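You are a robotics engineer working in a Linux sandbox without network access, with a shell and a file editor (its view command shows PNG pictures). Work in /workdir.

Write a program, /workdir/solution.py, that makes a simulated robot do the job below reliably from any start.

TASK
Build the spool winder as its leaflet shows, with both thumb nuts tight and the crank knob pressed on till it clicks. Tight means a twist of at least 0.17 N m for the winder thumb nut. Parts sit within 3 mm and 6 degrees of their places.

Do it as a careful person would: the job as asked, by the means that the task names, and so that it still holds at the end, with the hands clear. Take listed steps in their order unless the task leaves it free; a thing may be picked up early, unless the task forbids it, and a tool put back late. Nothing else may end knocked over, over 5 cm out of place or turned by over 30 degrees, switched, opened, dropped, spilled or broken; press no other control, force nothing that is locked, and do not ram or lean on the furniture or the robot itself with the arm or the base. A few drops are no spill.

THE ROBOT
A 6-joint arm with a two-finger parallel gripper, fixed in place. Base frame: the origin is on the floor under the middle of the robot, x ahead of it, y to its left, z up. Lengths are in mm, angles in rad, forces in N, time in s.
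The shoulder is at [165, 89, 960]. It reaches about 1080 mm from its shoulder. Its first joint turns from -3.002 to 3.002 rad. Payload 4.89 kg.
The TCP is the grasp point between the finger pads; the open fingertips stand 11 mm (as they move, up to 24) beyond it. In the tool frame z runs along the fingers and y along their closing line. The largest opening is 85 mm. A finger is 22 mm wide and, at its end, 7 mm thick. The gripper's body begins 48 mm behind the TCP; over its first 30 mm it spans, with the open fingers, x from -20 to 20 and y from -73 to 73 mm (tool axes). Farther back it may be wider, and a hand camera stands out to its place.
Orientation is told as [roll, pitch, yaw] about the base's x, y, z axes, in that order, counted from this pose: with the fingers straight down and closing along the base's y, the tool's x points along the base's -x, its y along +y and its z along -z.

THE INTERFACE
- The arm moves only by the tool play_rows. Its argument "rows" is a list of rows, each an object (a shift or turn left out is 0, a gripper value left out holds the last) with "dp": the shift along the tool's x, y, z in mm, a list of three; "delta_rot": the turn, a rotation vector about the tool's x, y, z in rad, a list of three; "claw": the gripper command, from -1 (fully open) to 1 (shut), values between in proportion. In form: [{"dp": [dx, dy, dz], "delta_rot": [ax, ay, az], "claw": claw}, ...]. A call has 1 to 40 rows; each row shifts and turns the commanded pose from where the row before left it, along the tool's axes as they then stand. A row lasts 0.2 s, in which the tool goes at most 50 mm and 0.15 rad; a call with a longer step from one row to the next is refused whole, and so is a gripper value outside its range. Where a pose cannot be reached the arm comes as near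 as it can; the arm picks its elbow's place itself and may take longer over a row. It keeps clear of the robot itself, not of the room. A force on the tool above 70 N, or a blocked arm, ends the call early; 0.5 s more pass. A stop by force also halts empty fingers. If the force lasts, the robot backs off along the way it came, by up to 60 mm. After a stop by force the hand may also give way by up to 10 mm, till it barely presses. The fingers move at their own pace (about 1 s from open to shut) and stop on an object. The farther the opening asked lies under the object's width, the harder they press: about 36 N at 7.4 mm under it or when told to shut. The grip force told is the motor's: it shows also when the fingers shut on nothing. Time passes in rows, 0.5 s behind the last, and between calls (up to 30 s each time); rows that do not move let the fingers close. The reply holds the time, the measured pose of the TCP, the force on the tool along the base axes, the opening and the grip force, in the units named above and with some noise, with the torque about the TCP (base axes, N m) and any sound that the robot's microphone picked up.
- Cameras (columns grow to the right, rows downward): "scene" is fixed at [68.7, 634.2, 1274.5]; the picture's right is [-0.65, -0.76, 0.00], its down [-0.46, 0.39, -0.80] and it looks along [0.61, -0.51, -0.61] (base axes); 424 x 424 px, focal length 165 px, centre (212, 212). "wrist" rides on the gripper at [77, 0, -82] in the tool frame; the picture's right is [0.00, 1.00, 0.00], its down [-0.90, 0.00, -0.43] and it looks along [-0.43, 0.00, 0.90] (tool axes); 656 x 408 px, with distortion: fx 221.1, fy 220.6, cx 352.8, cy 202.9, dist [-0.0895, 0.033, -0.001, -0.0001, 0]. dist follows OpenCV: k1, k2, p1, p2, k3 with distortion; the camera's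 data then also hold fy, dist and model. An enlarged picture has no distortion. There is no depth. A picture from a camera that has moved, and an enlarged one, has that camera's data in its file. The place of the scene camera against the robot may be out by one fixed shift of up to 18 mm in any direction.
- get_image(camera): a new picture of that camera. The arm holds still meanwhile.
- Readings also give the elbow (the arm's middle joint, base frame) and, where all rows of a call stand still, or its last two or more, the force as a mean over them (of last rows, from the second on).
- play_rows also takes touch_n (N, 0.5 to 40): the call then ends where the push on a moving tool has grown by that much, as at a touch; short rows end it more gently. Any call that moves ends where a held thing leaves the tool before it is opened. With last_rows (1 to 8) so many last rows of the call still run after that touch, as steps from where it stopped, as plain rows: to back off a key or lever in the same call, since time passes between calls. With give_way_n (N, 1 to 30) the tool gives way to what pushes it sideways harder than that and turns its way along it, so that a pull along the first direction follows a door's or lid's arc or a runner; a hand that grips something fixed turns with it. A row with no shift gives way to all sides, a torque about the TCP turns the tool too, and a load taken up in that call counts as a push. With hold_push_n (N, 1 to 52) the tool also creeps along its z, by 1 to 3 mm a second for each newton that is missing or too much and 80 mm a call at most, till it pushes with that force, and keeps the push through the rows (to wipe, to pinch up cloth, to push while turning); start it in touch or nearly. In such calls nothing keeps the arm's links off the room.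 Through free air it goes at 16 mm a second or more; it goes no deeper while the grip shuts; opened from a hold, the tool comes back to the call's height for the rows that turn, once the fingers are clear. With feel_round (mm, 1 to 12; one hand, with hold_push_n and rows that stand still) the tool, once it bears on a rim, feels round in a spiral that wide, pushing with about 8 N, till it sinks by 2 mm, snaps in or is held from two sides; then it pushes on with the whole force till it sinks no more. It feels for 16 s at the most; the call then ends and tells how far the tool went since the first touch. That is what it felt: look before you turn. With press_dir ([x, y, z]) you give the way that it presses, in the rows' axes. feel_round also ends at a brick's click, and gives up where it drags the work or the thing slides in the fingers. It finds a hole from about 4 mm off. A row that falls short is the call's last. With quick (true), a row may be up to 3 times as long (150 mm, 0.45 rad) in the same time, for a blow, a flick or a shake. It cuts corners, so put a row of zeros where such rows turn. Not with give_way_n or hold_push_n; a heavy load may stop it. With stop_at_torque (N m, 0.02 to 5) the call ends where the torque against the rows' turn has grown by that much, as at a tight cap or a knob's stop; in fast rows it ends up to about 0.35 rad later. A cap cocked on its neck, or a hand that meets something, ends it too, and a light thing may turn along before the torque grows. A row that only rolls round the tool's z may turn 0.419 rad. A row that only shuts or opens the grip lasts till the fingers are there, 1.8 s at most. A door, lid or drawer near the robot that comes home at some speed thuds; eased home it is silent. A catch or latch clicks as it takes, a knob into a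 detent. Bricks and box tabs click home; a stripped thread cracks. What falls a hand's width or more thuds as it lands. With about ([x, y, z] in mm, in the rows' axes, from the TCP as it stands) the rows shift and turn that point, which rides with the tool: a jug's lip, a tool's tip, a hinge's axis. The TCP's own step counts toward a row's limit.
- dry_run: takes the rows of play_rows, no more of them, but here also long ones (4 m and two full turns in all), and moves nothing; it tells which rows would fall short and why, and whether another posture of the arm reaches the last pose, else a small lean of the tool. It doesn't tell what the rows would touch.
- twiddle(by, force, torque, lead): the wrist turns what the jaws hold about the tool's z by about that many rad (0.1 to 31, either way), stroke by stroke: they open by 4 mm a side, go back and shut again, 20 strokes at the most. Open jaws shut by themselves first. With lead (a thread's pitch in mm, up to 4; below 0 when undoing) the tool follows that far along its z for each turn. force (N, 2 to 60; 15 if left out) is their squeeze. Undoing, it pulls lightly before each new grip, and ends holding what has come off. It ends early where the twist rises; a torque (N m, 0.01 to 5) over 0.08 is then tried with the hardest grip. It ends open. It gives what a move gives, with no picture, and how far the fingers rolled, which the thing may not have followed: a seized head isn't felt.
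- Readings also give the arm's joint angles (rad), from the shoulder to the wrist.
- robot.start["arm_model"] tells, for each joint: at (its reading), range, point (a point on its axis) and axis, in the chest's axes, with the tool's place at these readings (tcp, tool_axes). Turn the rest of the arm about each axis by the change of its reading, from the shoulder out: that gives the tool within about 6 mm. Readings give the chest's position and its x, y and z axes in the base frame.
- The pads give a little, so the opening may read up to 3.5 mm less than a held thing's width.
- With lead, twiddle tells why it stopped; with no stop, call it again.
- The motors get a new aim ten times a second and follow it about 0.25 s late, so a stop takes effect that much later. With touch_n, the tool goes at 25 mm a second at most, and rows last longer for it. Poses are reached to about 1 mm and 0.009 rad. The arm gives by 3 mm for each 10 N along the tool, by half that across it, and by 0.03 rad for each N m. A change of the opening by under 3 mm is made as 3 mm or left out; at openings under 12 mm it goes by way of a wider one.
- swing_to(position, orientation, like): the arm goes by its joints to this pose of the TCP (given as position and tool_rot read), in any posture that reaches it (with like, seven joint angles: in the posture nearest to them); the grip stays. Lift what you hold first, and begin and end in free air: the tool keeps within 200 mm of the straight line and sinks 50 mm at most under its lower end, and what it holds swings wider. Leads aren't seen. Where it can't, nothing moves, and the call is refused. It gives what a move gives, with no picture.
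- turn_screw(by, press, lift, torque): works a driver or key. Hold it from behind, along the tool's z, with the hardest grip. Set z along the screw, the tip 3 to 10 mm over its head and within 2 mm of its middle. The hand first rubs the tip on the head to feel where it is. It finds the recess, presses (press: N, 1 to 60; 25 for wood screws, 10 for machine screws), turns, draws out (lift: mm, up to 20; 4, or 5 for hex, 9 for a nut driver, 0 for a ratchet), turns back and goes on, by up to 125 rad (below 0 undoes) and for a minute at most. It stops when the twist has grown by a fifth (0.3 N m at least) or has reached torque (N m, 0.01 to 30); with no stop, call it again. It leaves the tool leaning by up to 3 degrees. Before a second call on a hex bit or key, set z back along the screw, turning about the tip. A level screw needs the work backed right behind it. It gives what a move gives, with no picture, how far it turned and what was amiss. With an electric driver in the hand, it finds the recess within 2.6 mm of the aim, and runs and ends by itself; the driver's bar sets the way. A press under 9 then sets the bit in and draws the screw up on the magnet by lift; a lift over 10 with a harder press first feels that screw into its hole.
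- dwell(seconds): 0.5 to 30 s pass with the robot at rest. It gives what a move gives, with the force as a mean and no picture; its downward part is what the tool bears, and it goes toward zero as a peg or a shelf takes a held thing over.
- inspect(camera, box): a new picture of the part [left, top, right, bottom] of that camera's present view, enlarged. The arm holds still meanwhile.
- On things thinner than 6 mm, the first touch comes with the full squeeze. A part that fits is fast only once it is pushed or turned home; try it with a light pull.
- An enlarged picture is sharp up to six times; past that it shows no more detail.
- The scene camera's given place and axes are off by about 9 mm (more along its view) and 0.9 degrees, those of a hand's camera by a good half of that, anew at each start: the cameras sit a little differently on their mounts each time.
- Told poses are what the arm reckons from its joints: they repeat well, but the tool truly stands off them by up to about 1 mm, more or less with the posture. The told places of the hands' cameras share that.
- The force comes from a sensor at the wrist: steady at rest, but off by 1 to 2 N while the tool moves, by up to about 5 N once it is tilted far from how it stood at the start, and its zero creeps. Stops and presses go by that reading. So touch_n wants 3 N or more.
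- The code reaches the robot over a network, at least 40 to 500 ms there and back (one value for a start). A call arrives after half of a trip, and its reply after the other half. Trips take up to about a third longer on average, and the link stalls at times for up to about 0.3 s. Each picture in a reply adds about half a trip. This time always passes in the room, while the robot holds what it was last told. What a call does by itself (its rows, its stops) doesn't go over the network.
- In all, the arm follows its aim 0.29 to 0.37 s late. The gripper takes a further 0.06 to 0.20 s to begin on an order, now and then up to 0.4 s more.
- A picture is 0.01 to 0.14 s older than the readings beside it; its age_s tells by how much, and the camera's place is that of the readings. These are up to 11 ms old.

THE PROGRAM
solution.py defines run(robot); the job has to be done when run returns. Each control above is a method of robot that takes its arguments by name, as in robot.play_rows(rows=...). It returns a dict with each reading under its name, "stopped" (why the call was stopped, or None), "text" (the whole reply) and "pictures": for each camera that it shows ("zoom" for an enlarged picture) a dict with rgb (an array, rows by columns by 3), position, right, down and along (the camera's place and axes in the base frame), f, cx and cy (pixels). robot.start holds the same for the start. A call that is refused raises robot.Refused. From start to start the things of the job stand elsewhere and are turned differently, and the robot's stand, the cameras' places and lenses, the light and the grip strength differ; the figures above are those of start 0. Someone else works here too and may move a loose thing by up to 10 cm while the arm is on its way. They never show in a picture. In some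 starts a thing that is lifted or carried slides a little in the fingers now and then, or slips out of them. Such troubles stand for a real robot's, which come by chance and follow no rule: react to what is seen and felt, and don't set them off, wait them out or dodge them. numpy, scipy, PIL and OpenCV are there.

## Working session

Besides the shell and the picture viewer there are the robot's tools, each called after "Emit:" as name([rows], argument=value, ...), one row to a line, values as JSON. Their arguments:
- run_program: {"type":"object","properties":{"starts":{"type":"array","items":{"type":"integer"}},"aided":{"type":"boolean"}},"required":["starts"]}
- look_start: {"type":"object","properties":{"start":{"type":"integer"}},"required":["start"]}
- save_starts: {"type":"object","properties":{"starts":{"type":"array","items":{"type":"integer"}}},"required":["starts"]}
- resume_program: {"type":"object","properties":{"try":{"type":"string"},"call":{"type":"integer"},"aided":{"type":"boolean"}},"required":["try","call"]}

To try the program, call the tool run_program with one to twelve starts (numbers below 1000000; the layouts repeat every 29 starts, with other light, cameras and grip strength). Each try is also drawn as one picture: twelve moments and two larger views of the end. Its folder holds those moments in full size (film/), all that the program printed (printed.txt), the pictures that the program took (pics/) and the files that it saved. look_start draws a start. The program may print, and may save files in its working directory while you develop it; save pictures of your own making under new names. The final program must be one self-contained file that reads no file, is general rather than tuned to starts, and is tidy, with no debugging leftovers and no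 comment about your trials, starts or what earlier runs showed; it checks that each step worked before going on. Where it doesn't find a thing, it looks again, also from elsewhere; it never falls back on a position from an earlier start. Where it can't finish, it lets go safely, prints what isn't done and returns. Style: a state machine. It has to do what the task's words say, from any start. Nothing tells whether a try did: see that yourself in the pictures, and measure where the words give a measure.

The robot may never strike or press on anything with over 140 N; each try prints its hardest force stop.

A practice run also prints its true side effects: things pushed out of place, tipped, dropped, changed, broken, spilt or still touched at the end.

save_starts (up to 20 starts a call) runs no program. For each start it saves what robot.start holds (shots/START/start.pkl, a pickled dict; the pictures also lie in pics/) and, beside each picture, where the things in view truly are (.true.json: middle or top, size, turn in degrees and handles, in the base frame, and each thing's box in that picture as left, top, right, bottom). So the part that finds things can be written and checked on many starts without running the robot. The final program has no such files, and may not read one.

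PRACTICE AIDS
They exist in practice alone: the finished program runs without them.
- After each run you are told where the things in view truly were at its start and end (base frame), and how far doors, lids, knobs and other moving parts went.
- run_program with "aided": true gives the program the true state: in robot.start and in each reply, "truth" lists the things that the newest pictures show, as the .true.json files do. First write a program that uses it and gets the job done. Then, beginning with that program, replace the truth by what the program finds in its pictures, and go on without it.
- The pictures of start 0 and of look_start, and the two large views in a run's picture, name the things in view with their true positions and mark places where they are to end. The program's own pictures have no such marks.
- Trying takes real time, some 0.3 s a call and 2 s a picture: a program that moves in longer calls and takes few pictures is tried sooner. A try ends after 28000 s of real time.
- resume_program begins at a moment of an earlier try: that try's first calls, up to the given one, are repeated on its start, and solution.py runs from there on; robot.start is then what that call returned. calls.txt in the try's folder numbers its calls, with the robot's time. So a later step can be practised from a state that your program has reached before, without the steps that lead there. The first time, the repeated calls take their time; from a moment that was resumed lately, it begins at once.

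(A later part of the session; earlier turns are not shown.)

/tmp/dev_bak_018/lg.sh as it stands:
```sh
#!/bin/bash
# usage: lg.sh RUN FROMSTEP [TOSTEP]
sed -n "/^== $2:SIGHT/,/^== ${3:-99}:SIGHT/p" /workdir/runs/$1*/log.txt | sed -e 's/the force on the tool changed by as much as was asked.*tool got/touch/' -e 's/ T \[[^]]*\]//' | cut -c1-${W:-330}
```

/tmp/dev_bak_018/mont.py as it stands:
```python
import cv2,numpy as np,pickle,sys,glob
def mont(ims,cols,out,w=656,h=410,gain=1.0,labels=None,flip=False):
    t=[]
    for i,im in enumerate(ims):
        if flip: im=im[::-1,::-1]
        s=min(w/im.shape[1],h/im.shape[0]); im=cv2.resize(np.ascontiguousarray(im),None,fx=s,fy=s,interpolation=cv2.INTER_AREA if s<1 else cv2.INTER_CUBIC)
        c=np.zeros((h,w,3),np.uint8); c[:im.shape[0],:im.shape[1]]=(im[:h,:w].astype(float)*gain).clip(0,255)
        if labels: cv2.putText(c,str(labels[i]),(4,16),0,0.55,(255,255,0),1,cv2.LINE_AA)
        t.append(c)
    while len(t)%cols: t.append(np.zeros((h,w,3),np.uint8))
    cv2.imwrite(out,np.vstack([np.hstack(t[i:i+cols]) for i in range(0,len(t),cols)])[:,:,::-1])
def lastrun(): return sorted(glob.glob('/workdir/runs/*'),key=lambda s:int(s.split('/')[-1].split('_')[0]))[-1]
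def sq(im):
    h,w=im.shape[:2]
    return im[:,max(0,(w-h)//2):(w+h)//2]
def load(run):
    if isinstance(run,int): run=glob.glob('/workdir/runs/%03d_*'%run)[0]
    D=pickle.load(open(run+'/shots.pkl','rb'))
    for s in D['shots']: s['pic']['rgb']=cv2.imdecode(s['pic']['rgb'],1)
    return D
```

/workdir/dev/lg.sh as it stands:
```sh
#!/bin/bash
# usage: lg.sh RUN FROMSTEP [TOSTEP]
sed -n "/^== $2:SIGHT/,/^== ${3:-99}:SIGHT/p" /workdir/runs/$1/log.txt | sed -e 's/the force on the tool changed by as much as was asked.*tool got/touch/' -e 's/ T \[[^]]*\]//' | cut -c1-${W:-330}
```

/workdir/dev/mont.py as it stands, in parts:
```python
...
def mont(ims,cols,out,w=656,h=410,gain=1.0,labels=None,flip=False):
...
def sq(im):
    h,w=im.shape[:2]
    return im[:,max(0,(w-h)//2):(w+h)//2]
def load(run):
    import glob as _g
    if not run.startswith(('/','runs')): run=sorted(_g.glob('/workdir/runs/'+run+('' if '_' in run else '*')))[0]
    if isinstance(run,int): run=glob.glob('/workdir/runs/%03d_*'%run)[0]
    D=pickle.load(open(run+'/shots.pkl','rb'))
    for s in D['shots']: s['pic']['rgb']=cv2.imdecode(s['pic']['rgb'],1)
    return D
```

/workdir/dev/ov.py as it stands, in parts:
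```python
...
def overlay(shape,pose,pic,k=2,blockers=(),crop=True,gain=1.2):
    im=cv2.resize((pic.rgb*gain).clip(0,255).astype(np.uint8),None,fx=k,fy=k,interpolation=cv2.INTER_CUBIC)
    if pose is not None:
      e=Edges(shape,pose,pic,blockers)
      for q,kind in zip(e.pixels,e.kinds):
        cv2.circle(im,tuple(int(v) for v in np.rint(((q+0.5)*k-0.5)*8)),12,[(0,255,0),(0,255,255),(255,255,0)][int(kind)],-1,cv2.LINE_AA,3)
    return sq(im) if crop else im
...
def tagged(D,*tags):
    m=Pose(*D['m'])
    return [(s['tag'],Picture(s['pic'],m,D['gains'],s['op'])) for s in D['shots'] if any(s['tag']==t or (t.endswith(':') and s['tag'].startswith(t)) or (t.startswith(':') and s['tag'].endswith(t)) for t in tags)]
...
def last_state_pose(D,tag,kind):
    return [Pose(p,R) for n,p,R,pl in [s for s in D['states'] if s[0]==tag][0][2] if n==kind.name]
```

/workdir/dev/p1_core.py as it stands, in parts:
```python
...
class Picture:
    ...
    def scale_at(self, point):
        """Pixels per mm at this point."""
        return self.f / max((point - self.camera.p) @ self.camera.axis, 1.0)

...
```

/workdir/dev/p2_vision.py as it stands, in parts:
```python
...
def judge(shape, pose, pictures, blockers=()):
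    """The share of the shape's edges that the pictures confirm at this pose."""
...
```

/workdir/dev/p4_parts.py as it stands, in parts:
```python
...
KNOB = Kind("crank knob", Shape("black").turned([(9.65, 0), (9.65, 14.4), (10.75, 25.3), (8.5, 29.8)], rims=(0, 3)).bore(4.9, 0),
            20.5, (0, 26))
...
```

```bash
cd /workdir; W=170 dev/lg.sh 022_start6 18 | head -40; W=170 dev/lg.sh 022_start1 18 19;  W=170 dev/lg.sh 022_start2 18 19;  W=170 dev/lg.sh 022_start4 18 19; cat dev/p4_parts.py
```

```text
== 18:SIGHT crank knob call 782 clock 1746.9 real 1508
sight q 0.60 [-0.89 -0.17 -0.04] spin -9
locate crank knob 2 False q 0.52 lead 0.15 tilt 89
plan crank knob cost 1.82 slant 50 lean 39 50  open 29.5 32.5 drop 0.0 
last look q 0.47 share 1.00 [0.15 0.37 0.05]
   grip F [-0.7  0.4  2.6] op 20.4 t 1777.3 
in hand q 0.60 share 0.74 [ 0.47 -0.57 -0.11] [0.1 0.5 0. ]
aim [ 0.25 -0.35 19.93]
   lower gap 1.7 F [ 0.2 -0.7  3.4] op 20.4 t 1792.7 stopped in row 15: touch
   lower gap -0.2 F [ 0.6 -0.9 27.3] op 20.4 t 1797.4 heard: snap
   swing 0.14 F [-1.7 -3.8 25.4] op 20.4 t 1799.0 
on seat q 0.38 [-2.17 -3.09  0.12] tilt 3.1
Setback in CHECK: the crank knob stands 3.8 mm off its seat
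== 18:RECOVER crank knob call 814 clock 1809.8 real 1575
on seat q 0.36 [-2.26 -3.43 -0.28] tilt 3.4
Setback in CHECK: the crank knob stands 4.1 mm off its seat
== 18:RECOVER crank knob call 818 clock 1817.6 real 1579
on seat q 0.39 [-2.19 -3.34 -0.2 ] tilt 3.3
Setback in CHECK: the crank knob stands 4.0 mm off its seat
== 18:RECOVER crank knob call 822 clock 1825.3 real 1583
on seat q 0.34 [-2.25 -3.34 -0.03] tilt 3.4
on seat q 0.36 [-2.14 -3.3   0.09] tilt 3.0
Setback in CHECK: the crank knob stands 3.9 mm off its seat
== 18:RECOVER crank knob call 828 clock 1839.7 real 1590
on seat q 0.35 [-2.24 -3.31 -0.2 ] tilt 3.4
on seat q 0.35 [-2.13 -3.31 -0.13] tilt 3.0
Setback in CHECK: the crank knob stands 3.9 mm off its seat
== 18:RECOVER crank knob call 834 clock 1854.1 real 1598
on seat q 0.37 [-2.23 -3.24 -0.09] tilt 3.3
Setback in CHECK: the crank knob stands 3.9 mm off its seat
== 18:RECOVER crank knob call 838 clock 1862.0 real 1602
on seat q 0.37 [-1.95 -3.05 -0.07] tilt 3.3
Setback in CHECK: the crank knob stands 3.6 mm off its seat
== 18:RECOVER crank knob call 842 clock 1869.7 real 1606
on seat q 0.34 [-2.14 -3.42 -0.08] tilt 3.3
on seat q 0.34 [-2.12 -3.44  0.02] tilt 3.1
Setback in CHECK: the crank knob stands 4.0 mm off its seat
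== 18:RECOVER crank knob call 848 clock 1884.1 real 1613
on seat q 0.30 [-1.92 -3.3   0.22] tilt 2.5
on seat q 0.32 [-1.92 -3.36  0.19] tilt 2.6
== 18:SIGHT crank knob call 669 clock 1540.5 real 1350
sight q 0.57 [-0.04  0.    0.18] spin 0
locate crank knob 2 False q 0.49 lead 0.13 tilt 88
plan crank knob cost 1.19 slant 80 lean 8 10  open 32.5 32.5 drop 0.0 park
last look q 0.36 share 1.00 [-0.63 -0.15  0.02]
   grip F [-0.1 -0.5  0.4] op 20.3 t 1572.7 
in hand q 0.36 share 0.82 [1.43 0.46 0.31] [ 0.   1.2 -0. ]
aim [0.05 0.35 5.64]
   lower gap -1.0 F [ 0.1 -0.2  0.7] op 20.3 t 1585.2 stopped in row 7: touch
locate crank knob 2 False q 0.37 lead 0.13 tilt 89
locate crank knob 2 True q 0.37 lead 0.10 tilt 89
plan crank knob cost 1.69 slant 40 lean 49 40  open 32.5 32.5 drop 0.0 
last look q 0.25 share 1.00 [-0.35 -0.2  -0.05]
   grip F [ 0.2  0.2 -1. ] op 20.3 t 1617.7 
in hand q 0.34 share 1.00 [ 0.32 -0.19  2.47] [-0.1 -0.2  0. ]
aim [-0.27  0.06 20.13]
   lower gap -0.4 F [-2.3  1.1  3.6] op 20.3 t 1632.0 
   lower gap -1.8 F [-5.9  0.3 28.9] op 20.3 t 1636.1 heard: snap
   swing -0.04 F [-2.9  3.5 29.1] op 20.3 t 1637.4 
on seat q 0.41 [0.37 0.44 0.15] tilt 2.5
== 19:SIGHT guide roller call 724 clock 1649.9 real 1444
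== 18:SIGHT crank knob call 816 clock 1773.1 real 1644
sight q 0.57 [ 0.34  0.08 -0.19] spin -0
locate crank knob 2 False q 0.52 lead 0.19 tilt 88
plan crank knob cost 1.63 slant 50 lean 38 50  open 32.5 32.5 drop 0.0 
last look q 0.61 share 1.00 [0.12 0.19 0.01]
   grip F [ 0.2 -1.5  2.5] op 20.3 t 1802.9 
in hand q 0.43 share 0.71 [-1.05  0.33  0.02] [-0.   0.7  0. ]
aim [-0.4   0.17 19.74]
   lower gap 1.1 F [2.7 0.8 9.5] op 20.3 t 1817.5 
   lower gap -2.2 F [ 4.8 -0.8 31.1] op 20.3 t 1822.0 heard: snap
   swing -0.04 F [ 5.4  0.6 31.3] op 20.3 t 1823.2 
on seat q 0.44 [-1.55 -0.62  0.04] tilt 2.9
== 19:SIGHT guide roller call 850 clock 1834.1 real 1707
== 18:SIGHT crank knob call 731 clock 1685.3 real 1404
sight q 0.56 [ 0.04  0.18 -0.19] spin 0
locate crank knob 2 False q 0.49 lead 0.21 tilt 89
plan crank knob cost 1.67 slant 110 lean 21 20  open 32.5 32.5 drop 0.0 park
last look q 0.48 share 1.00 [ 1.44  0.13 -0.04]
   grip F [ 1.  -0.5  1. ] op 20.8 t 1719.7 
in hand q 0.30 share 0.89 [-0.04  0.67  1.34] [-0. -2.  0.]
aim [-0.27  0.52  4.91]
   lower gap -1.0 F [ 0.2 -1.1  0.4] op 20.5 t 1735.2 stopped in row 6: touch
locate crank knob 2 False q 0.41 lead 0.19 tilt 89
locate crank knob 2 True q 0.41 lead 0.18 tilt 89
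plan crank knob cost 1.67 slant 40 lean 49 40  open 32.5 32.5 drop 0.0 
last look q 0.23 share 1.00 [ 0.12 -0.54 -0.06]
   grip F [ 2.  -0.4 -1.2] op 20.5 t 1762.2 
in hand q 0.39 share 1.00 [ 0.14 -0.16  2.78] [-0.  -0.6  0. ]
aim [-0.41 -0.22 19.99]
   lower gap 1.3 F [ 1.  -2.4  0.1] op 20.5 t 1777.4 stopped in row 15: touch
   lower gap -0.3 F [-3.6 -2.1 27.9] op 20.5 t 1782.2 heard: snap
on seat q 0.40 [-0.25 -0.79 -0.06] tilt 2.8
== 19:SIGHT guide roller call 785 clock 1795.1 real 1491


# ----------------------------------------------------------------------------- the parts

@dataclass(eq=False)
class Kind:
    """A kind of part. The pads take it by the cylinder of this width between the two heights."""
    name: str
    shape: Shape
    width: float
    zone: tuple
    spin: float = 0.0            # the period of its looks about its axis; 0 when it is round
    reversible: bool = False     # either end may point up
    teeth: tuple = ()            # (tip radius, bottom, top) of each ring of teeth
    peg_offset: float = 0.0      # how far along x the peg on its top stands from its axis

    def __post_init__(self):
        self.bulk = Shape()
        self.bulk.solids, self.bulk.corners = list(self.shape.solids), list(self.shape.corners)
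        for radius, bottom, top in self.teeth:
            self.bulk.turned([(radius, bottom), (radius, top)], rims=())
        corners = self.bulk.vertices
        self.height = corners[:, 2].max()
        self.centre = (corners.min(0) + corners.max(0)) / 2
        self.radius = np.linalg.norm(corners - self.centre, axis=1).max()
        self.points = np.vstack([corners, self.shape.samples[::2, :3]])
        self.stands = self.height < 3.0 * self.width or self.radius > 100.0 or bool(self.teeth)
        self.lies = self.radius < 25.0 or not self.stands
        self.peg = vec(self.peg_offset, 0.0, self.height)


def gear_shape(colour, root, shaft):
    return Shape(colour).turned([(root, 0), (root, 10.5), (10, 10.5), (10, shaft)], rims=(1, 2, 3))


def with_square(shape, z):
    side = (-6.25, 6.25)
    return shape.block(side, side, (z, z + 12.9)).block(side, side, (z + 12.9, z + 15.4), taper=1.3)


def bridge_shape():
    shape = Shape("teal", spacing=2.5).block((-149.9, 149.9), (-18.9, 18.9), (0, 9.8))
    for place, radius in zip(STUDS + AXLE_HOLES, (3.45, 3.45, 10.6, 4.5, 4.5, 10.6)):
        shape.bore(radius, 0, 9.8, at=place[:2])
    return shape


def crank_shape():
    shape = Shape("orange").turned([(13, 0), (13, 12)]).block((10, CRANK_ARM), (-8, 8), (0, 11.3))
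    shape.turned([(8, 0), (8, 11.3)], at=(CRANK_ARM, 0), rims=())
    shape.turned([(4, 11.3), (4, 27), (3, 28)], at=(CRANK_ARM, 0), kind=METAL)
    for k in range(4):
        side, along = 6.5 * heading(k * np.pi / 2), 6.5 * heading((k + 1) * np.pi / 2)
        shape.line(side - along + UP * 12, side + along + UP * 12, side, HOLE)
    return shape


CRANK_ARM = 36.0
AXLE = Kind("axle", Shape().turned([(2.8, 0), (4, 1.2), (4, 52.6), (2.7, 53.8)]), 8, (2, 52), reversible=True)
SPACER = Kind("spacer", Shape("white").turned([(9, 0), (9, 11.7)]).bore(4.6, 0, 11.7), 18, (0, 11.7), reversible=True)
CRANK_GEAR = Kind("crank gear", with_square(gear_shape("orange", 35.3, 44.3), 44.3), 20, (10.5, 44),
                  spin=np.pi / 2, teeth=((42, 0, 10.5),))
DOUBLE_GEAR = Kind("double gear", Shape("blue").turned(
    [(14.2, 0), (14.2, 12), (32.2, 12), (32.2, 22.5), (9.9, 22.5), (9.9, 32.3)], rims=(3, 4, 5)).bore(4.25, 0, 32.3),
    20, (22.5, 32.3), teeth=((21, 0, 12), (39, 12, 22.5)))
IDLER_GEAR = Kind("idler gear", gear_shape("yellow", 17.3, 20.4).bore(4.25, 0, 20.4), 20, (10.5, 20.4),
                  teeth=((24, 0, 10.5),))
SPINDLE_GEAR = Kind("spindle gear", with_square(gear_shape("green", 17.3, 32.1), 32.1), 20, (10.5, 32),
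                    spin=np.pi / 2, teeth=((24, 0, 10.5),))
PILLAR = Kind("pillar", Shape("black").turned([(8.9, 0), (8.9, 33.7)]).bore(3.3, 0, 33.7), 18, (0, 33.7), reversible=True)
BRIDGE = Kind("bridge", bridge_shape(), 38, (0, 9.8), spin=2 * np.pi)
NUT = Kind("thumb nut", Shape("red").turned([(7, 0), (7, 4)], rims=(0,), kind=METAL)
           .turned([(11.85, 4), (11.85, 14)]).bore(3.6, 0, 14), 24, (4, 14))
CRANK = Kind("crank", crank_shape(), 26, (0, 12), spin=2 * np.pi, peg_offset=CRANK_ARM)
HUB = Kind("spool hub", Shape("white").turned(
    [(13.1, 0), (13.1, 20.5), (35.9, 20.5), (35.9, 24.5), (26, 24.5), (26, 50), (21.9, 61.6)], rims=(0, 2, 3, 4, 6)),
    52, (24.5, 50))
POST = Kind("guide post", Shape("purple").turned([(5, 0), (5, 11), (7.85, 11), (7.85, 97.3)], rims=(0, 2, 3))
            .turned([(3, 97.3), (3, 114.7), (2.2, 115.6)], rims=(0, 2), kind=METAL), 16, (11, 97))
KNOB = Kind("crank knob", Shape("black").turned([(9.65, 0), (9.65, 14.4), (10.75, 25.3), (8.5, 29.8)], rims=(0, 3)).bore(4.9, 0),
            20.5, (0, 26))
ROLLER = Kind("guide roller", Shape("pink").turned(
    [(12.9, 0), (12.9, 4.5), (9, 6), (9, 10), (12.9, 11.5), (12.9, 16)], rims=(0, 1, 4, 5)).bore(3.4, 0, 16),
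    26, (0, 16), reversible=True)


def rest_on(kind, R, place):
    """The part turned by R, its centre over the place and its lowest point at the place's height."""
    pose = Pose(place - R @ kind.centre, R)
    return pose.shifted(UP * (place[2] - pose.apply(kind.points)[:, 2].min()))


@dataclass(eq=False)
class Part:
    kind: Kind
    pose: Pose
    placed: bool = False
    measured: bool = False
    fallen: bool = False

    @property
    def centre(self):
        return self.pose.apply(self.kind.centre)

    def overlaps(self, other):
        return any(a.kind.bulk.reaches(a.pose.inverse().apply([b.centre]), 4.0) for a, b in ((self, other), (other, self)))
```

```bash
cd /workdir; python3 dev/v.py 022_start3 18:PICK 18:FIT 18:CHECK 18:LOCATE 2>&1 | tail -1; cat dev/v.py
```

```text
37
exec(open('/workdir/dev/ov.py').read())
view(sys.argv[1],*sys.argv[2:])
```

```bash
cd /workdir; cat > /tmp/a.py <<'E'
exec(open('/workdir/dev/ov.py').read())
D=load('022_start3')
T=[x for x in tagged(D,'18:')][:16]
mont([sq((p.rgb*1.3).clip(0,255).astype(np.uint8)) for t,p in T[2:14]],4,'/tmp/v.png',330,300,labels=[t for t,p in T[2:14]])
E
python3 /tmp/a.py && echo ok
```

```text
ok
```

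View /tmp/v.png

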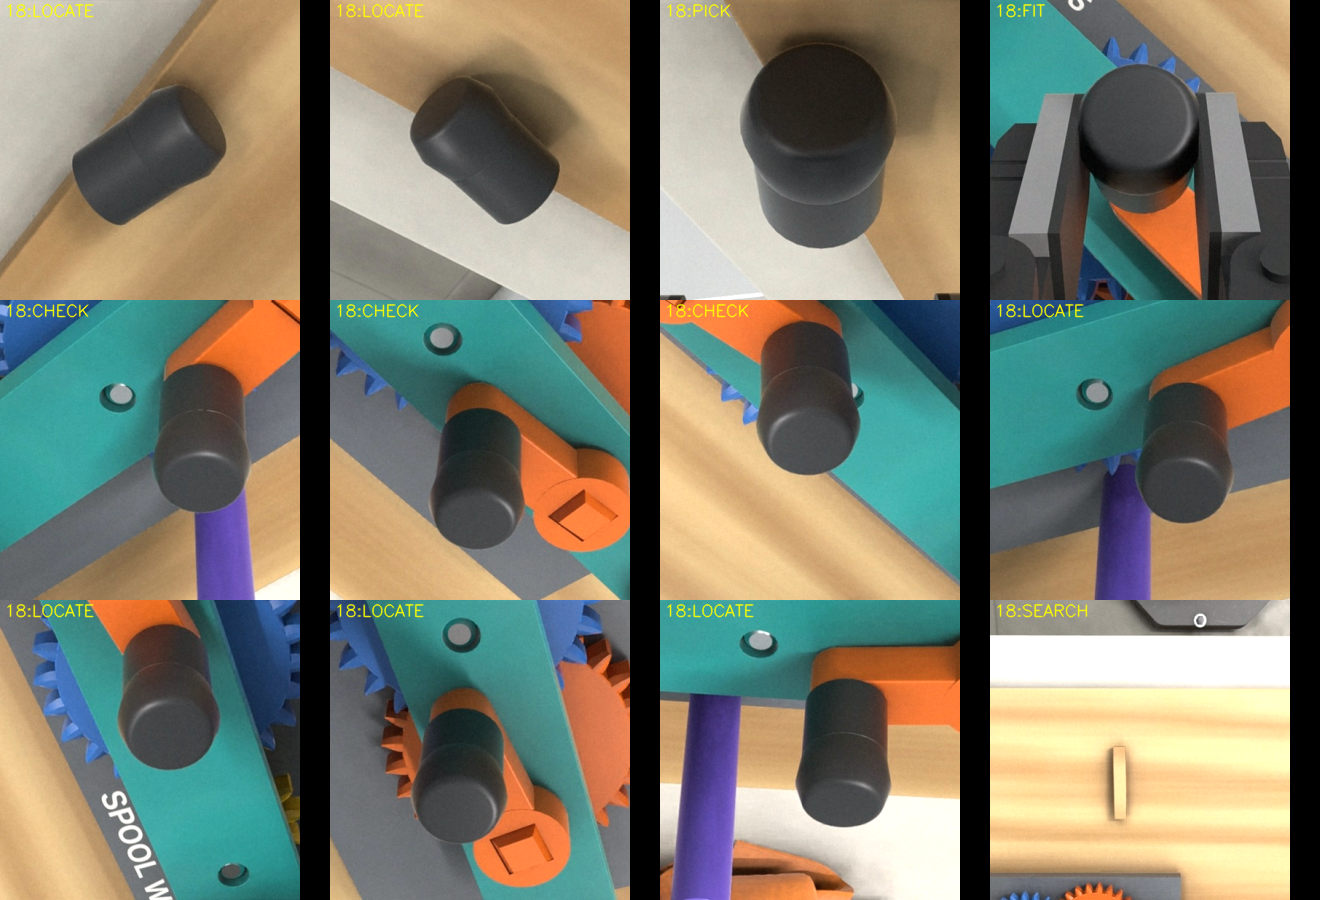

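```bash
cd /workdir; sed -n 1,215p dev/p2_vision.py
```

```text
# ----------------------------------------------------------------------------- shape models

OUTLINE, CREASE, HOLE, METAL = 0, 1, 2, 3
DIRECTIONS = 16


class Shape:
    """Convex solids with their edges, in the thing's own frame (z up, foot at the origin)."""

    def __init__(self, colour=None, spacing=1.6):
        self.colour, self.spacing = colour, spacing
        self.solids, self.cones, self.corners = [], [], []
        self.samples = np.zeros((0, 10))

    def add_edges(self, points, tangents, outward, kind):
        block = np.column_stack([points, tangents, outward, np.full(len(points), kind)])
        self.samples = np.vstack([self.samples, block])

    def ring(self, centre, radius, rise, kind):
        count = int(np.clip(2 * np.pi * radius / self.spacing, 20, 64))
        radial = np.array([heading(a) for a in np.arange(count) * 2 * np.pi / count])
        self.add_edges(centre + radius * radial, np.cross(UP, radial), radial + UP * rise, kind)

    def line(self, a, b, outward, kind=CREASE):
        count = int(np.clip(norm(b - a) / self.spacing, 2, 40))
        along = (np.arange(count)[:, None] + 0.5) / count
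        self.add_edges(a + (b - a) * along, np.tile(unit(b - a), (count, 1)), np.tile(outward, (count, 1)), kind)

    def solid(self, bottom, top):
        """The convex solid between two level polygons, listed anticlockwise."""
        normals = np.cross(np.roll(bottom, -1, 0) - bottom, top - bottom)
        normals /= np.linalg.norm(normals, axis=1, keepdims=True)
        offsets = np.r_[(normals * bottom).sum(1) - 0.2, top[0, 2] - 0.1, -bottom[0, 2] - 0.1]
        corners = np.vstack([bottom, top])
        radius = np.linalg.norm(corners - corners.mean(0), axis=1).max()
        self.solids.append((np.vstack([normals, UP, -UP]), offsets, corners.mean(0), radius))
        self.corners.append(corners)
        return normals

    def turned(self, profile, at=(0.0, 0.0), rims=None, kind=CREASE):
        """A body of revolution; the profile lists (radius, height) from the bottom up."""
        middle = vec(*at, 0.0)
        radial = np.array([heading(a) for a in np.arange(20) * np.pi / 10])
        for (r0, z0), (r1, z1) in zip(profile, profile[1:]):
            if z1 > z0:
                self.solid(middle + r0 * radial + UP * z0, middle + r1 * radial + UP * z1)
                self.cones.append((middle, r0, z0, r1, z1, kind))
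        for k in range(len(profile)) if rims is None else rims:
            radius, z = profile[k]
            below = k > 0 and profile[k - 1][1] < z
            above = k + 1 < len(profile) and profile[k + 1][1] > z
            self.ring(middle + UP * z, radius, float(below) - float(above), kind)
        return self

    def block(self, x, y, z, taper=0.0, edges=True):
        """A box between the given limits whose top is narrower by taper on each side."""
        signs = np.array([[-1, -1], [1, -1], [1, 1], [-1, 1]])
        middle, half = vec(sum(x), sum(y)) / 2, vec(x[1] - x[0], y[1] - y[0]) / 2
        bottom = np.column_stack([middle + signs * half, np.full(4, z[0])])
        top = np.column_stack([middle + signs * (half - taper), np.full(4, z[1])])
        normals = self.solid(bottom, top)
        for k in range(4 if edges else 0):
            self.line(top[k], top[(k + 1) % 4], normals[k] + UP)
            self.line(bottom[k], bottom[(k + 1) % 4], normals[k] - UP)
            self.line(bottom[k], top[k], normals[k] + normals[k - 1])
        return self

    def bore(self, radius, *heights, at=(0.0, 0.0)):
        for z in heights:
            self.ring(vec(*at, z), radius, 0.0, HOLE)
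        return self

    @property
    def vertices(self):
        return np.vstack(self.corners)

    def crossings(self, eye, points, slack=0.05):
        """Whether the sight lines to the points meet the shape before them, and at all."""
        rays = points - eye
        length = np.linalg.norm(rays, axis=1)
        before, anywhere = np.zeros(len(points), bool), np.zeros(len(points), bool)
        if not len(points):
            return before, anywhere
        sight = unit(rays.mean(0))
        spread = np.arccos(np.clip((rays @ sight / length).min(), -1.0, 1.0))
        for normals, offsets, middle, radius in self.solids:
            distance = max(norm(middle - eye), radius)
            if distance > radius and np.arccos(min(sight @ (middle - eye) / distance, 1.0)) > spread + np.arcsin(radius / distance):
                continue
            slope = rays @ normals.T
            slope[np.abs(slope) < 1e-9] = 1e-9
            at = (offsets - normals @ eye) / slope
            enter = np.where(slope < 0, at, 0.0).max(1)
            meets = enter < np.where(slope > 0, at, np.inf).min(1)
            anywhere |= meets
            before |= meets & ((1 - enter) * length > slack)
        return before, anywhere

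    def reaches(self, points, margin):
        """Whether any of the points lies in the shape or within the margin of it."""
        return any(((points @ normals.T - offsets).max(1) < margin).any() for normals, offsets, _, _ in self.solids)

    def edges_from(self, eye):
        """The visible edge samples: points, tangents, outward directions and kinds."""
        blocks = [self.samples]
        for middle, r0, z0, r1, z1, kind in self.cones:
            offset = eye - middle
            slope = (r1 - r0) / (z1 - z0)
            cosine = (r0 + slope * (offset[2] - z0)) / max(norm(offset[:2]), 1e-6)
            count = min(int((z1 - z0) / self.spacing), 24)
            if abs(cosine) < 0.98 and count:
                along = (np.arange(count)[:, None] + 0.5) / count
                for side in (-1, 1):
                    radial = heading(bearing(offset) + side * np.arccos(cosine))
                    a, b = middle + r0 * radial + UP * z0, middle + r1 * radial + UP * z1
                    rest = np.tile(np.r_[unit(b - a), radial, kind], (count, 1))
                    blocks.append(np.column_stack([a + (b - a) * along, rest]))
        rows = np.vstack(blocks)
        hidden, backed = self.crossings(eye, rows[:, :3])
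        rows[(rows[:, 9] == CREASE) & ~backed, 9] = OUTLINE
        rows[rows[:, 9] == METAL, 9] = CREASE
        rows = rows[~hidden]
        return rows[:, :3], rows[:, 3:6], rows[:, 6:9], rows[:, 9]


def finger_shape(opening, margin=0.8):
    """The two fingers, with the links behind them, in the tool frame."""
    shape, tip = Shape(), fingertip(opening)
    for inner, outer, half_width, z in ((0.0, 8.0, 11.0, (tip - 38.0, tip)), (6.0, 16.0, 9.0, (tip - 38.0, tip - 4.0)),
                                        (0.5, 34.0, 19.0, (-70.0, tip - 37.0))):
        for side in (-1, 1):
            y = sorted((side * (opening / 2 + inner - margin), side * (opening / 2 + outer + margin)))
            shape.block((-half_width - margin, half_width + margin), y, (z[0], z[1] + margin), edges=False)
    return shape


# ----------------------------------------------------------------------------- colours

HUES = {"orange": (19, 9, 0.66), "yellow": (48, 10, 0.68), "green": (138, 22, 0.38), "teal": (176, 16, 0.38),
        "blue": (216, 18, 0.45), "purple": (260, 20, 0.35), "pink": (336, 9, 0.42), "red": (353, 9, 0.55),
        "rust": (23, 12, 0.55)}


def ramp(value, low, high):
    return np.clip((value - low) / (high - low), 0.0, 1.0)


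def likeness(rgb, colour):
    """How much white-balanced pixels look like the colour, from 0 to 1."""
    if not rgb.size:
        return np.zeros(rgb.shape[:-1])
    hsv = cv2.cvtColor(np.ascontiguousarray(rgb, np.float32).reshape(-1, 1, 3), cv2.COLOR_RGB2HSV)
    hue, saturation, value = hsv.reshape(-1, 3).T
    if colour in HUES:
        middle, width, least = HUES[colour]
        result = (ramp(np.abs(wrap(hue - middle, 360.0)), width * 1.3, width * 0.7)
                  * ramp(saturation, least - 0.08, least + 0.08) * ramp(value, 15.0, 35.0))
    elif colour == "black":
        result = ramp(value, 85.0, 50.0) * ramp(saturation * value, 26.0, 14.0)
    elif colour == "white":
        result = ramp(value, 55.0, 90.0) * ramp(saturation, 0.38, 0.24)
    else:
        result = np.zeros_like(hue)
    return result.reshape(rgb.shape[:-1])


# ----------------------------------------------------------------------------- fitting shapes to edges

def sample(image, pixels):
    flat = np.asarray(pixels, np.float32).reshape(-1, pixels.shape[-2], 2)
    values = cv2.remap(image, flat[..., 0], flat[..., 1], cv2.INTER_LINEAR, borderMode=cv2.BORDER_REPLICATE)
    return values.reshape(pixels.shape[:-1] + image.shape[2:])


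def outline_gate(inside, outside, colour):
    """How well the colours on the two sides of an edge suit the outline of a thing of this colour."""
    if colour is None:
        return 1.0
    if colour == "white":
        return 0.15 + 0.85 * inside
    return 0.15 + 0.35 * inside + 0.5 * np.clip(inside - outside, 0, 1)


def edge_strength(profiles, kinds, colour, step):
    """Evidence for an edge of each kind along colour profiles that run from inside to outside."""
    slope = ndimage.gaussian_filter1d(profiles, 0.8, axis=1, order=1, mode="nearest") / step
    size = np.sqrt((slope ** 2).mean(-1))
    gate = np.full(size.shape, 0.6)
    gate[kinds == HOLE] = slope[kinds == HOLE].mean(-1) > 0
    outline = kinds == OUTLINE
    like = np.pad(likeness(profiles[outline], colour), ((0, 0), (3, 3)), mode="edge")
    gate[outline] = outline_gate(like[:, :-6], like[:, 6:], colour)
    return size, gate * size / (size + 1.5)


class Edges:
    """The edge samples of a shape that one picture can show."""

    def __init__(self, shape, pose, picture, blockers=(), limit=None):
        self.picture, self.colour = picture, shape.colour
        points, tangents, outward, kinds = shape.edges_from(pose.inverse().apply(picture.camera.p))
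        world = pose.apply(points)
        pixels = picture.project(world)
        keep = picture.contains(pixels)
        for other, where in list(blockers) + picture.blockers:
            back = where.inverse()
            keep &= ~other.crossings(back.apply(picture.camera.p), back.apply(world), slack=1.5)[0]
        self.share = keep.mean() if len(keep) else 0.0
        along = picture.project(world + 0.1 * tangents @ pose.R.T) - pixels
        length = np.linalg.norm(along, axis=1)
        keep &= length > 0.025 * picture.scale_at(pose.p)
        normals = along[:, ::-1] * vec(1, -1) / np.maximum(length, 1e-9)[:, None]
        out = picture.project(world + 0.1 * outward @ pose.R.T) - pixels
```

```bash
cd /workdir; sed -n 215,380p dev/p2_vision.py; cat dev/devlib.py
```

```text
        out = picture.project(world + 0.1 * outward @ pose.R.T) - pixels
        normals *= np.where((normals * out).sum(1) < 0, -1.0, 1.0)[:, None]
        chosen = np.flatnonzero(keep)
        if limit and len(chosen) > limit:
            chosen = chosen[np.linspace(0, len(chosen) - 1, limit).astype(int)]
        self.points, self.pixels = points[chosen], pixels[chosen]
        self.normals, self.kinds = normals[chosen], kinds[chosen]
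        self.scale = picture.scale_at(pose.p)
        self.bins = np.rint(np.arctan2(*self.normals.T[::-1]) * DIRECTIONS / (2 * np.pi)).astype(int) % DIRECTIONS
        self.sides = (self.bins + 2) % DIRECTIONS // 4
        self.possible = np.bincount(self.sides, np.where(self.kinds == CREASE, 0.6, 1.0), 4)

    def match(self, reach):
        """Finds the best edge within reach (mm) across each sample; sets offsets and weights."""
        self.offsets = self.weights = np.zeros(len(self.points))
        if not len(self.points):
            return self
        reach = max(reach * self.scale, 1.5)
        step = max(1.0, reach / 20)
        steps = step * np.arange(-int(reach / step) - 5, int(reach / step) + 6)
        line = self.pixels[:, None] + self.normals[:, None] * steps[:, None]
        aside = self.normals[:, None, ::-1] * vec(1.5, -1.5)
        profiles = sum(sample(self.picture.smooth, line + k * aside) for k in (-1, 0, 1)) / 3
        size, strength = edge_strength(profiles, self.kinds, self.colour, step)
        peak = (size[:, 1:-1] >= size[:, :-2]) & (size[:, 1:-1] > size[:, 2:]) & (np.abs(steps[1:-1]) <= reach + 0.5)
        best = (strength[:, 1:-1] * peak * np.exp(-(steps[1:-1] / reach) ** 2)).argmax(1)
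        row = np.arange(len(best))
        left, middle, right = size[row, best], size[row, best + 1], size[row, best + 2]
        fine = np.clip(0.5 * (left - right) / np.minimum(left - 2 * middle + right, -1e-9), -0.5, 0.5)
        self.offsets = steps[best + 1] + step * fine
        self.weights = strength[row, best + 1] * peak[row, best]
        return self

    def misses(self, pose):
        """How far (mm) the samples at this pose lie from the matched edges."""
        pixels = self.picture.project(pose.apply(self.points))
        return (((pixels - self.pixels) * self.normals).sum(1) - self.offsets) / self.scale


def solve_robustly(misses, weights, spreads, softness, start):
    """Gauss-Newton steps on parameters with a zero-mean prior; outliers lose their weight."""
    x = start.copy()
    free = np.flatnonzero(spreads > 0)
    error = misses(x)
    nudges = np.minimum(spreads[free] * 1e-2, 1e-3)
    slopes = np.column_stack([(misses(x + np.eye(len(x))[k] * h) - error) / h for k, h in zip(free, nudges)])
    change = np.zeros(len(free))
    for _ in range(5):
        w = weights / (1 + ((error + slopes @ change) / softness) ** 2) / (4 * softness ** 2)
        prior = 1 / spreads[free] ** 2
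        change = -np.linalg.solve(slopes.T @ (slopes * w[:, None]) + np.diag(prior),
                                  slopes.T @ (w * error) + prior * x[free])
    x[free] += change
    return x


@dataclass
class Fit:
    pose: Pose
    quality: float
    share: float


def agreement(found, possible):
    """The share of the evidence that was found; a side of the outline that lacks it counts heavily."""
    shares = found / np.maximum(possible, 1e-6)[:, None]
    return (possible @ np.sqrt(shares)) ** 2 / max(possible.sum(), 1e-6)


def judge(shape, pose, pictures, blockers=()):
    """The share of the shape's edges that the pictures confirm at this pose."""
    views = [Edges(shape, pose, picture, blockers).match(0.5) for picture in pictures]
    total = 0.0
    for view in views:
        found = np.bincount(view.sides, view.weights / (1 + (view.offsets / max(0.3 * view.scale, 1.0)) ** 2), 4)
        total += agreement(found[:, None], view.possible)[0]
    return Fit(pose, total / (sum(view.possible.sum() for view in views) + 5.0), float(np.mean([v.share for v in views])))


def refine(shape, pose, pictures, spreads, axes=np.eye(3), pivot=None, reaches=(2.0, 1.2, 0.7, 0.5), blockers=()):
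    """Fits the pose to the pictures' edges. spreads are the prior's shifts and turns along axes."""
    pivot = pose.p if pivot is None else pose.apply(pivot)

    def moved(x):
        return pose.turned(axes @ x[3:], pivot).shifted(axes @ x[:3])

    x = np.zeros(6)
    for reach in reaches:
        views = [Edges(shape, moved(x), picture, blockers).match(reach) for picture in pictures]
        weights = np.concatenate([v.weights for v in views])
        if weights.sum() < 3:
            break
        x = solve_robustly(lambda y: np.concatenate([v.misses(moved(y)) for v in views]),
                           weights, np.array(spreads, float), 0.3 * reach, x)
    return judge(shape, moved(x), pictures, blockers)


class EdgeMaps:
    """Coarse maps of edge evidence by kind and direction, for searching a picture quickly."""

    RESOLUTION = 2.0

    def __init__(self, picture, colour, point):
        self.picture = picture
        self.zoom = min(1.0, self.RESOLUTION / picture.scale_at(point))
        small = cv2.resize(picture.smooth, None, fx=self.zoom, fy=self.zoom, interpolation=cv2.INTER_AREA)
        dx, dy = (cv2.Sobel(small, cv2.CV_32F, *order, scale=1 / 8) for order in ((1, 0), (0, 1)))
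        whole = np.sqrt((dx ** 2 + dy ** 2).mean(-1))
        like = likeness(small, colour).astype(np.float32)
        self.maps = np.zeros((3, DIRECTIONS) + whole.shape, np.float32)
        for k in range(DIRECTIONS):
            c, s = heading(2 * np.pi * k / DIRECTIONS)[:2]
            slope = c * dx + s * dy
            size = np.sqrt((slope ** 2).mean(-1))
            strength = size / (size + 3.0) * (size / (whole + 1e-6)) ** 4
            inside, outside = (cv2.warpAffine(like, np.array([[1, 0, side * c], [0, 1, side * s]]), like.shape[::-1],
                                              borderMode=cv2.BORDER_REPLICATE) for side in (1.5, -1.5))
            gate = outline_gate(inside, outside, colour)
            for kind, evidence in ((OUTLINE, gate * strength), (CREASE, 0.6 * strength),
                                   (HOLE, strength * (slope.mean(-1) > 0))):
                self.maps[kind, k] = cv2.GaussianBlur(cv2.dilate(evidence.astype(np.float32), np.ones((3, 3))), (0, 0), 1.0)

    def scores(self, edges, pose, shifts):
        """Summed evidence for the edges with the pose shifted by each of the shifts."""
        centre = pose.apply(edges.points.mean(0))
        moves = np.rint((self.picture.project(centre + shifts) - self.picture.project(centre)) * self.zoom).astype(int)
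        low, size = moves.min(0), np.ptp(moves, axis=0) + 1
        total = np.zeros((4, *size[::-1]), np.float32)
        corners = np.rint((edges.pixels + 0.5) * self.zoom - 0.5).astype(int) + low
        for (x, y), kind, k, side in zip(corners, edges.kinds.astype(int), edges.bins, edges.sides):
            patch = self.maps[kind, k, max(y, 0):max(y + size[1], 0), max(x, 0):max(x + size[0], 0)]
            total[side, max(-y, 0):max(-y, 0) + patch.shape[0], max(-x, 0):max(-x, 0) + patch.shape[1]] += patch
        return agreement(total[:, moves[:, 1] - low[1], moves[:, 0] - low[0]], edges.possible)


def edge_maps(pictures, colour, point, radius):
    return [EdgeMaps(picture.around(point, radius), colour, point) for picture in pictures]


def search(shape, poses, shifts, maps, blockers=()):
    """Each pose at its best shift with its score, the one that agrees most with the maps first."""
    ranked = []
    for pose in poses:
        total, possible = np.zeros(len(shifts)), 20.0
        for edge_map in maps:
            edges = Edges(shape, pose, edge_map.picture, blockers, limit=110)
            if len(edges.points):
                total += edge_map.scores(edges, pose, shifts)
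                possible += edges.possible.sum()
        best = total.argmax()
        ranked.append((total[best] / possible, pose.shifted(shifts[best])))
    return sorted(ranked, key=lambda item: -item[0])


def grid(*axes):
    return np.stack(np.meshgrid(*axes, indexing="ij"), -1).reshape(-1, len(axes)).astype(float)


def span(reach, step=1.0):
    return step * np.arange(-int(reach / step), int(reach / step) + 1)


import zlib, base64, pickle, time, traceback, builtins
VERBOSE = True
_log = open('log.txt', 'w')
def LOG(*a):
    builtins.print(*a, file=_log, flush=True)
_KNOWN = ('clock','position','tool_rot','force','ft_torque','opening','finger_force','joint angles','elbow',"joints allow a turn about the tool's z of",'chest position','chest axes','mean force')
def SHOW(arm, tag):
    l = arm.reply
    ex = [x for x in l['text'].split('\n') if x.split(':')[0] not in _KNOWN and not x.startswith('truth')]
    LOG('  ', tag, 'F', np.round(l.get('mean force', l['force']), 1), 'T', l['ft_torque'], 'op', l['opening'], 't', l['clock'], ' | '.join(ex)[:400])
def LOGPLAN(b):
    g = b.grasp
    LOG("plan", b.part.kind.name, *(("cost %.2f" % g.cost, "slant %.0f" % np.degrees(np.pi - g.held.tilt), "lean %.0f %.0f" % tuple(np.degrees(np.pi - s.tool.tilt) for s in (g.pick, g.place)), "ends" * (g.hold.slant is None), "open", g.pick.opening, g.place.opening, "drop", g.place.drop, "park" * b.parking) if g else ("NONE",)))
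def TAG(state, b):
    rec = b.robot; k = b.steps.index(b.step) if b.step else -1
    rec.tag = '%d:%s' % (k, state.name)
    if state.name in ('SIGHT', 'RECOVER', 'SURVEY', 'LEAVE', 'SEARCH'):
        LOG('==', rec.tag, b.step.kind.name if b.step else '', 'call', rec.n, 'clock', b.arm.reply['clock'], 'real %.0f' % (time.time() - rec.t0))
    if state.name == 'SIGHT':
        w = b.world; P = lambda q: (q.p, q.R)
        rec.snaps.append(dict(step=k, call=rec.n, kit=P(w.kit), m=P(b.eye.mount_error), gains=b.eye.gains,
            parts=[(p.kind.name, P(p.pose), p.placed, p.measured) for p in w.parts], steps=[s.part and w.parts.index(s.part) for s in b.steps],
            cloths=zlib.compress((w.cloths - TABLE).astype(np.uint8).tobytes()),
            start={'arm_model': rec.start['arm_model'], 'chest position': rec.start['chest position'],
                   'pictures': {'wrist': {k: v for k, v in rec.start['pictures']['wrist'].items() if k != 'rgb'}}}))
    rec.states.append((rec.tag, rec.n, [(p.kind.name, p.pose.p, p.pose.R, p.placed) for p in b.world.parts]))
class Rec:
    """dev wrapper: records zoom pictures and truth"""
    def __init__(s, robot):
        s.r = robot; s.start = robot.start; s.Refused = robot.Refused; s.shots = []; s.tag = ''; s.truth = {}; s.note(robot.start); s.op = 85; s.n = 0
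        s.t0 = time.time(); s.states = []; s.snaps = []; s.calls = []; s.peak = (0, '')
    def note(s, r):
        for t in r.get('truth') or []:
            s.truth[(t['name'], tuple(t['centre']))] = t
    def __getattr__(s, n):
        f = getattr(s.r, n)
        def g(**kw):
            r = f(**kw); s.note(r); s.n += 1
            if 'opening' in r: s.op = r['opening']
            if n == 'inspect':
                d = dict(r['pictures']['zoom']); d['rgb'] = cv2.imencode('.jpg', d['rgb'], [1, 95])[1]
                s.shots.append(dict(tag=s.tag, pic=d, op=s.op, truth=r.get('truth'), call=s.n))
            else:
                s.calls.append((s.n, s.tag, n, {k: v for k, v in kw.items() if k != 'rows'}, len(kw.get('rows', ())), r['text'][:1500]))
                ex = [x for x in r['text'].split('\n') if x.split(':')[0] not in _KNOWN and not x.startswith('truth')]
                if ex and not kw.get('touch_n') and n == 'play_rows' and not kw.get('hold_push_n'): LOG('   !! call', s.n, s.tag, ' | '.join(ex)[:300])
            return r
        return g
    def save(s, **kw):
        pickle.dump(dict(shots=s.shots, truth=list(s.truth.values()), states=s.states, snaps=s.snaps, calls=s.calls, **kw), open('shots.pkl', 'wb'))
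def run(robot):
    rec = Rec(robot)
    S = pickle.loads(base64.b64decode(SNAP)) if 'SNAP' in globals() else None
    if S:
        rec.start = {**robot.start, **S['start']}; rec.start['pictures']['wrist']['rgb'] = np.zeros((408, 656, 3)); rec.n = S['call']
    b = Builder(rec)
    if S:
        w = b.world; w.kit = Pose(*S['kit']); b.eye.mount_error = Pose(*S['m']); b.eye.gains = S['gains']; K = {k.name: k for k in STOCK}
        w.parts = [Part(K[n], Pose(*q), pl, me) for n, q, pl, me in S['parts']]
        for s, i in zip(b.steps, S['steps']): s.part = None if i is None else w.parts[i]
        w.cloths = np.frombuffer(zlib.decompress(S['cloths']), np.uint8).reshape(Terrain.SIZE).astype(np.float32) + np.float32(TABLE)
        b.level_known = True; b.find_kit = lambda: (b.survey() if "RESURVEY" in globals() else None, State.NEXT_STEP)[1]
    if 'STOP_AT' in globals():
        nxt = b.next_step
        b.next_step = lambda: State.LEAVE if b.steps[STOP_AT].part else nxt()
    def both(*a): builtins.print(*a); LOG(*a)
    globals()['print'] = both
    try:
        PATCH(b) if 'PATCH' in globals() else None
        b.run()
    except Exception:
        print(traceback.format_exc()[-700:])
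    kit = b.world.kit
    print('calls', rec.n, 'pics', len(rec.shots), 'clock', b.arm.reply['clock'], 'real %.0f' % (time.time() - rec.t0))
    rec.save(kit=kit and (kit.p, kit.R), m=(b.eye.mount_error.p, b.eye.mount_error.R), gains=b.eye.gains)
```

```bash
cd /workdir; cat > /tmp/a.py <<'E'
exec(open('/workdir/dev/ov.py').read())
ims=[];lab=[]
for run in ('022_start3','022_start2','022_start4'):
    D=load(run)
    P=[p for t,p in tagged(D,'18:LOCATE')][:2]; L=[p for t,p in tagged(D,'18:PICK')][:1]
    pose=last_state_pose(D,'18:PICK',KNOB)[0]
    for p in P+L:
        print(run,round(judge(KNOB.shape,pose,[p]).quality,2), p.rgb.shape, round(p.scale_at(pose.p),1))
        ims.append(overlay(KNOB.shape,pose,p,k=1,gain=2.0))
mont(ims,3,'/tmp/v.png',440,400)
E
python3 /tmp/a.py && echo ok
```

```text
022_start3 0.43 (412, 656, 3) 6.0
022_start3 0.4 (412, 656, 3) 5.9
022_start3 0.21 (412, 656, 3) 8.5
022_start2 0.51 (412, 656, 3) 6.5
022_start2 0.46 (412, 656, 3) 6.4
022_start2 0.5 (412, 656, 3) 8.3
022_start4 0.54 (412, 656, 3) 6.4
022_start4 0.42 (412, 656, 3) 6.8
022_start4 0.16 (412, 656, 3) 8.5
ok
```

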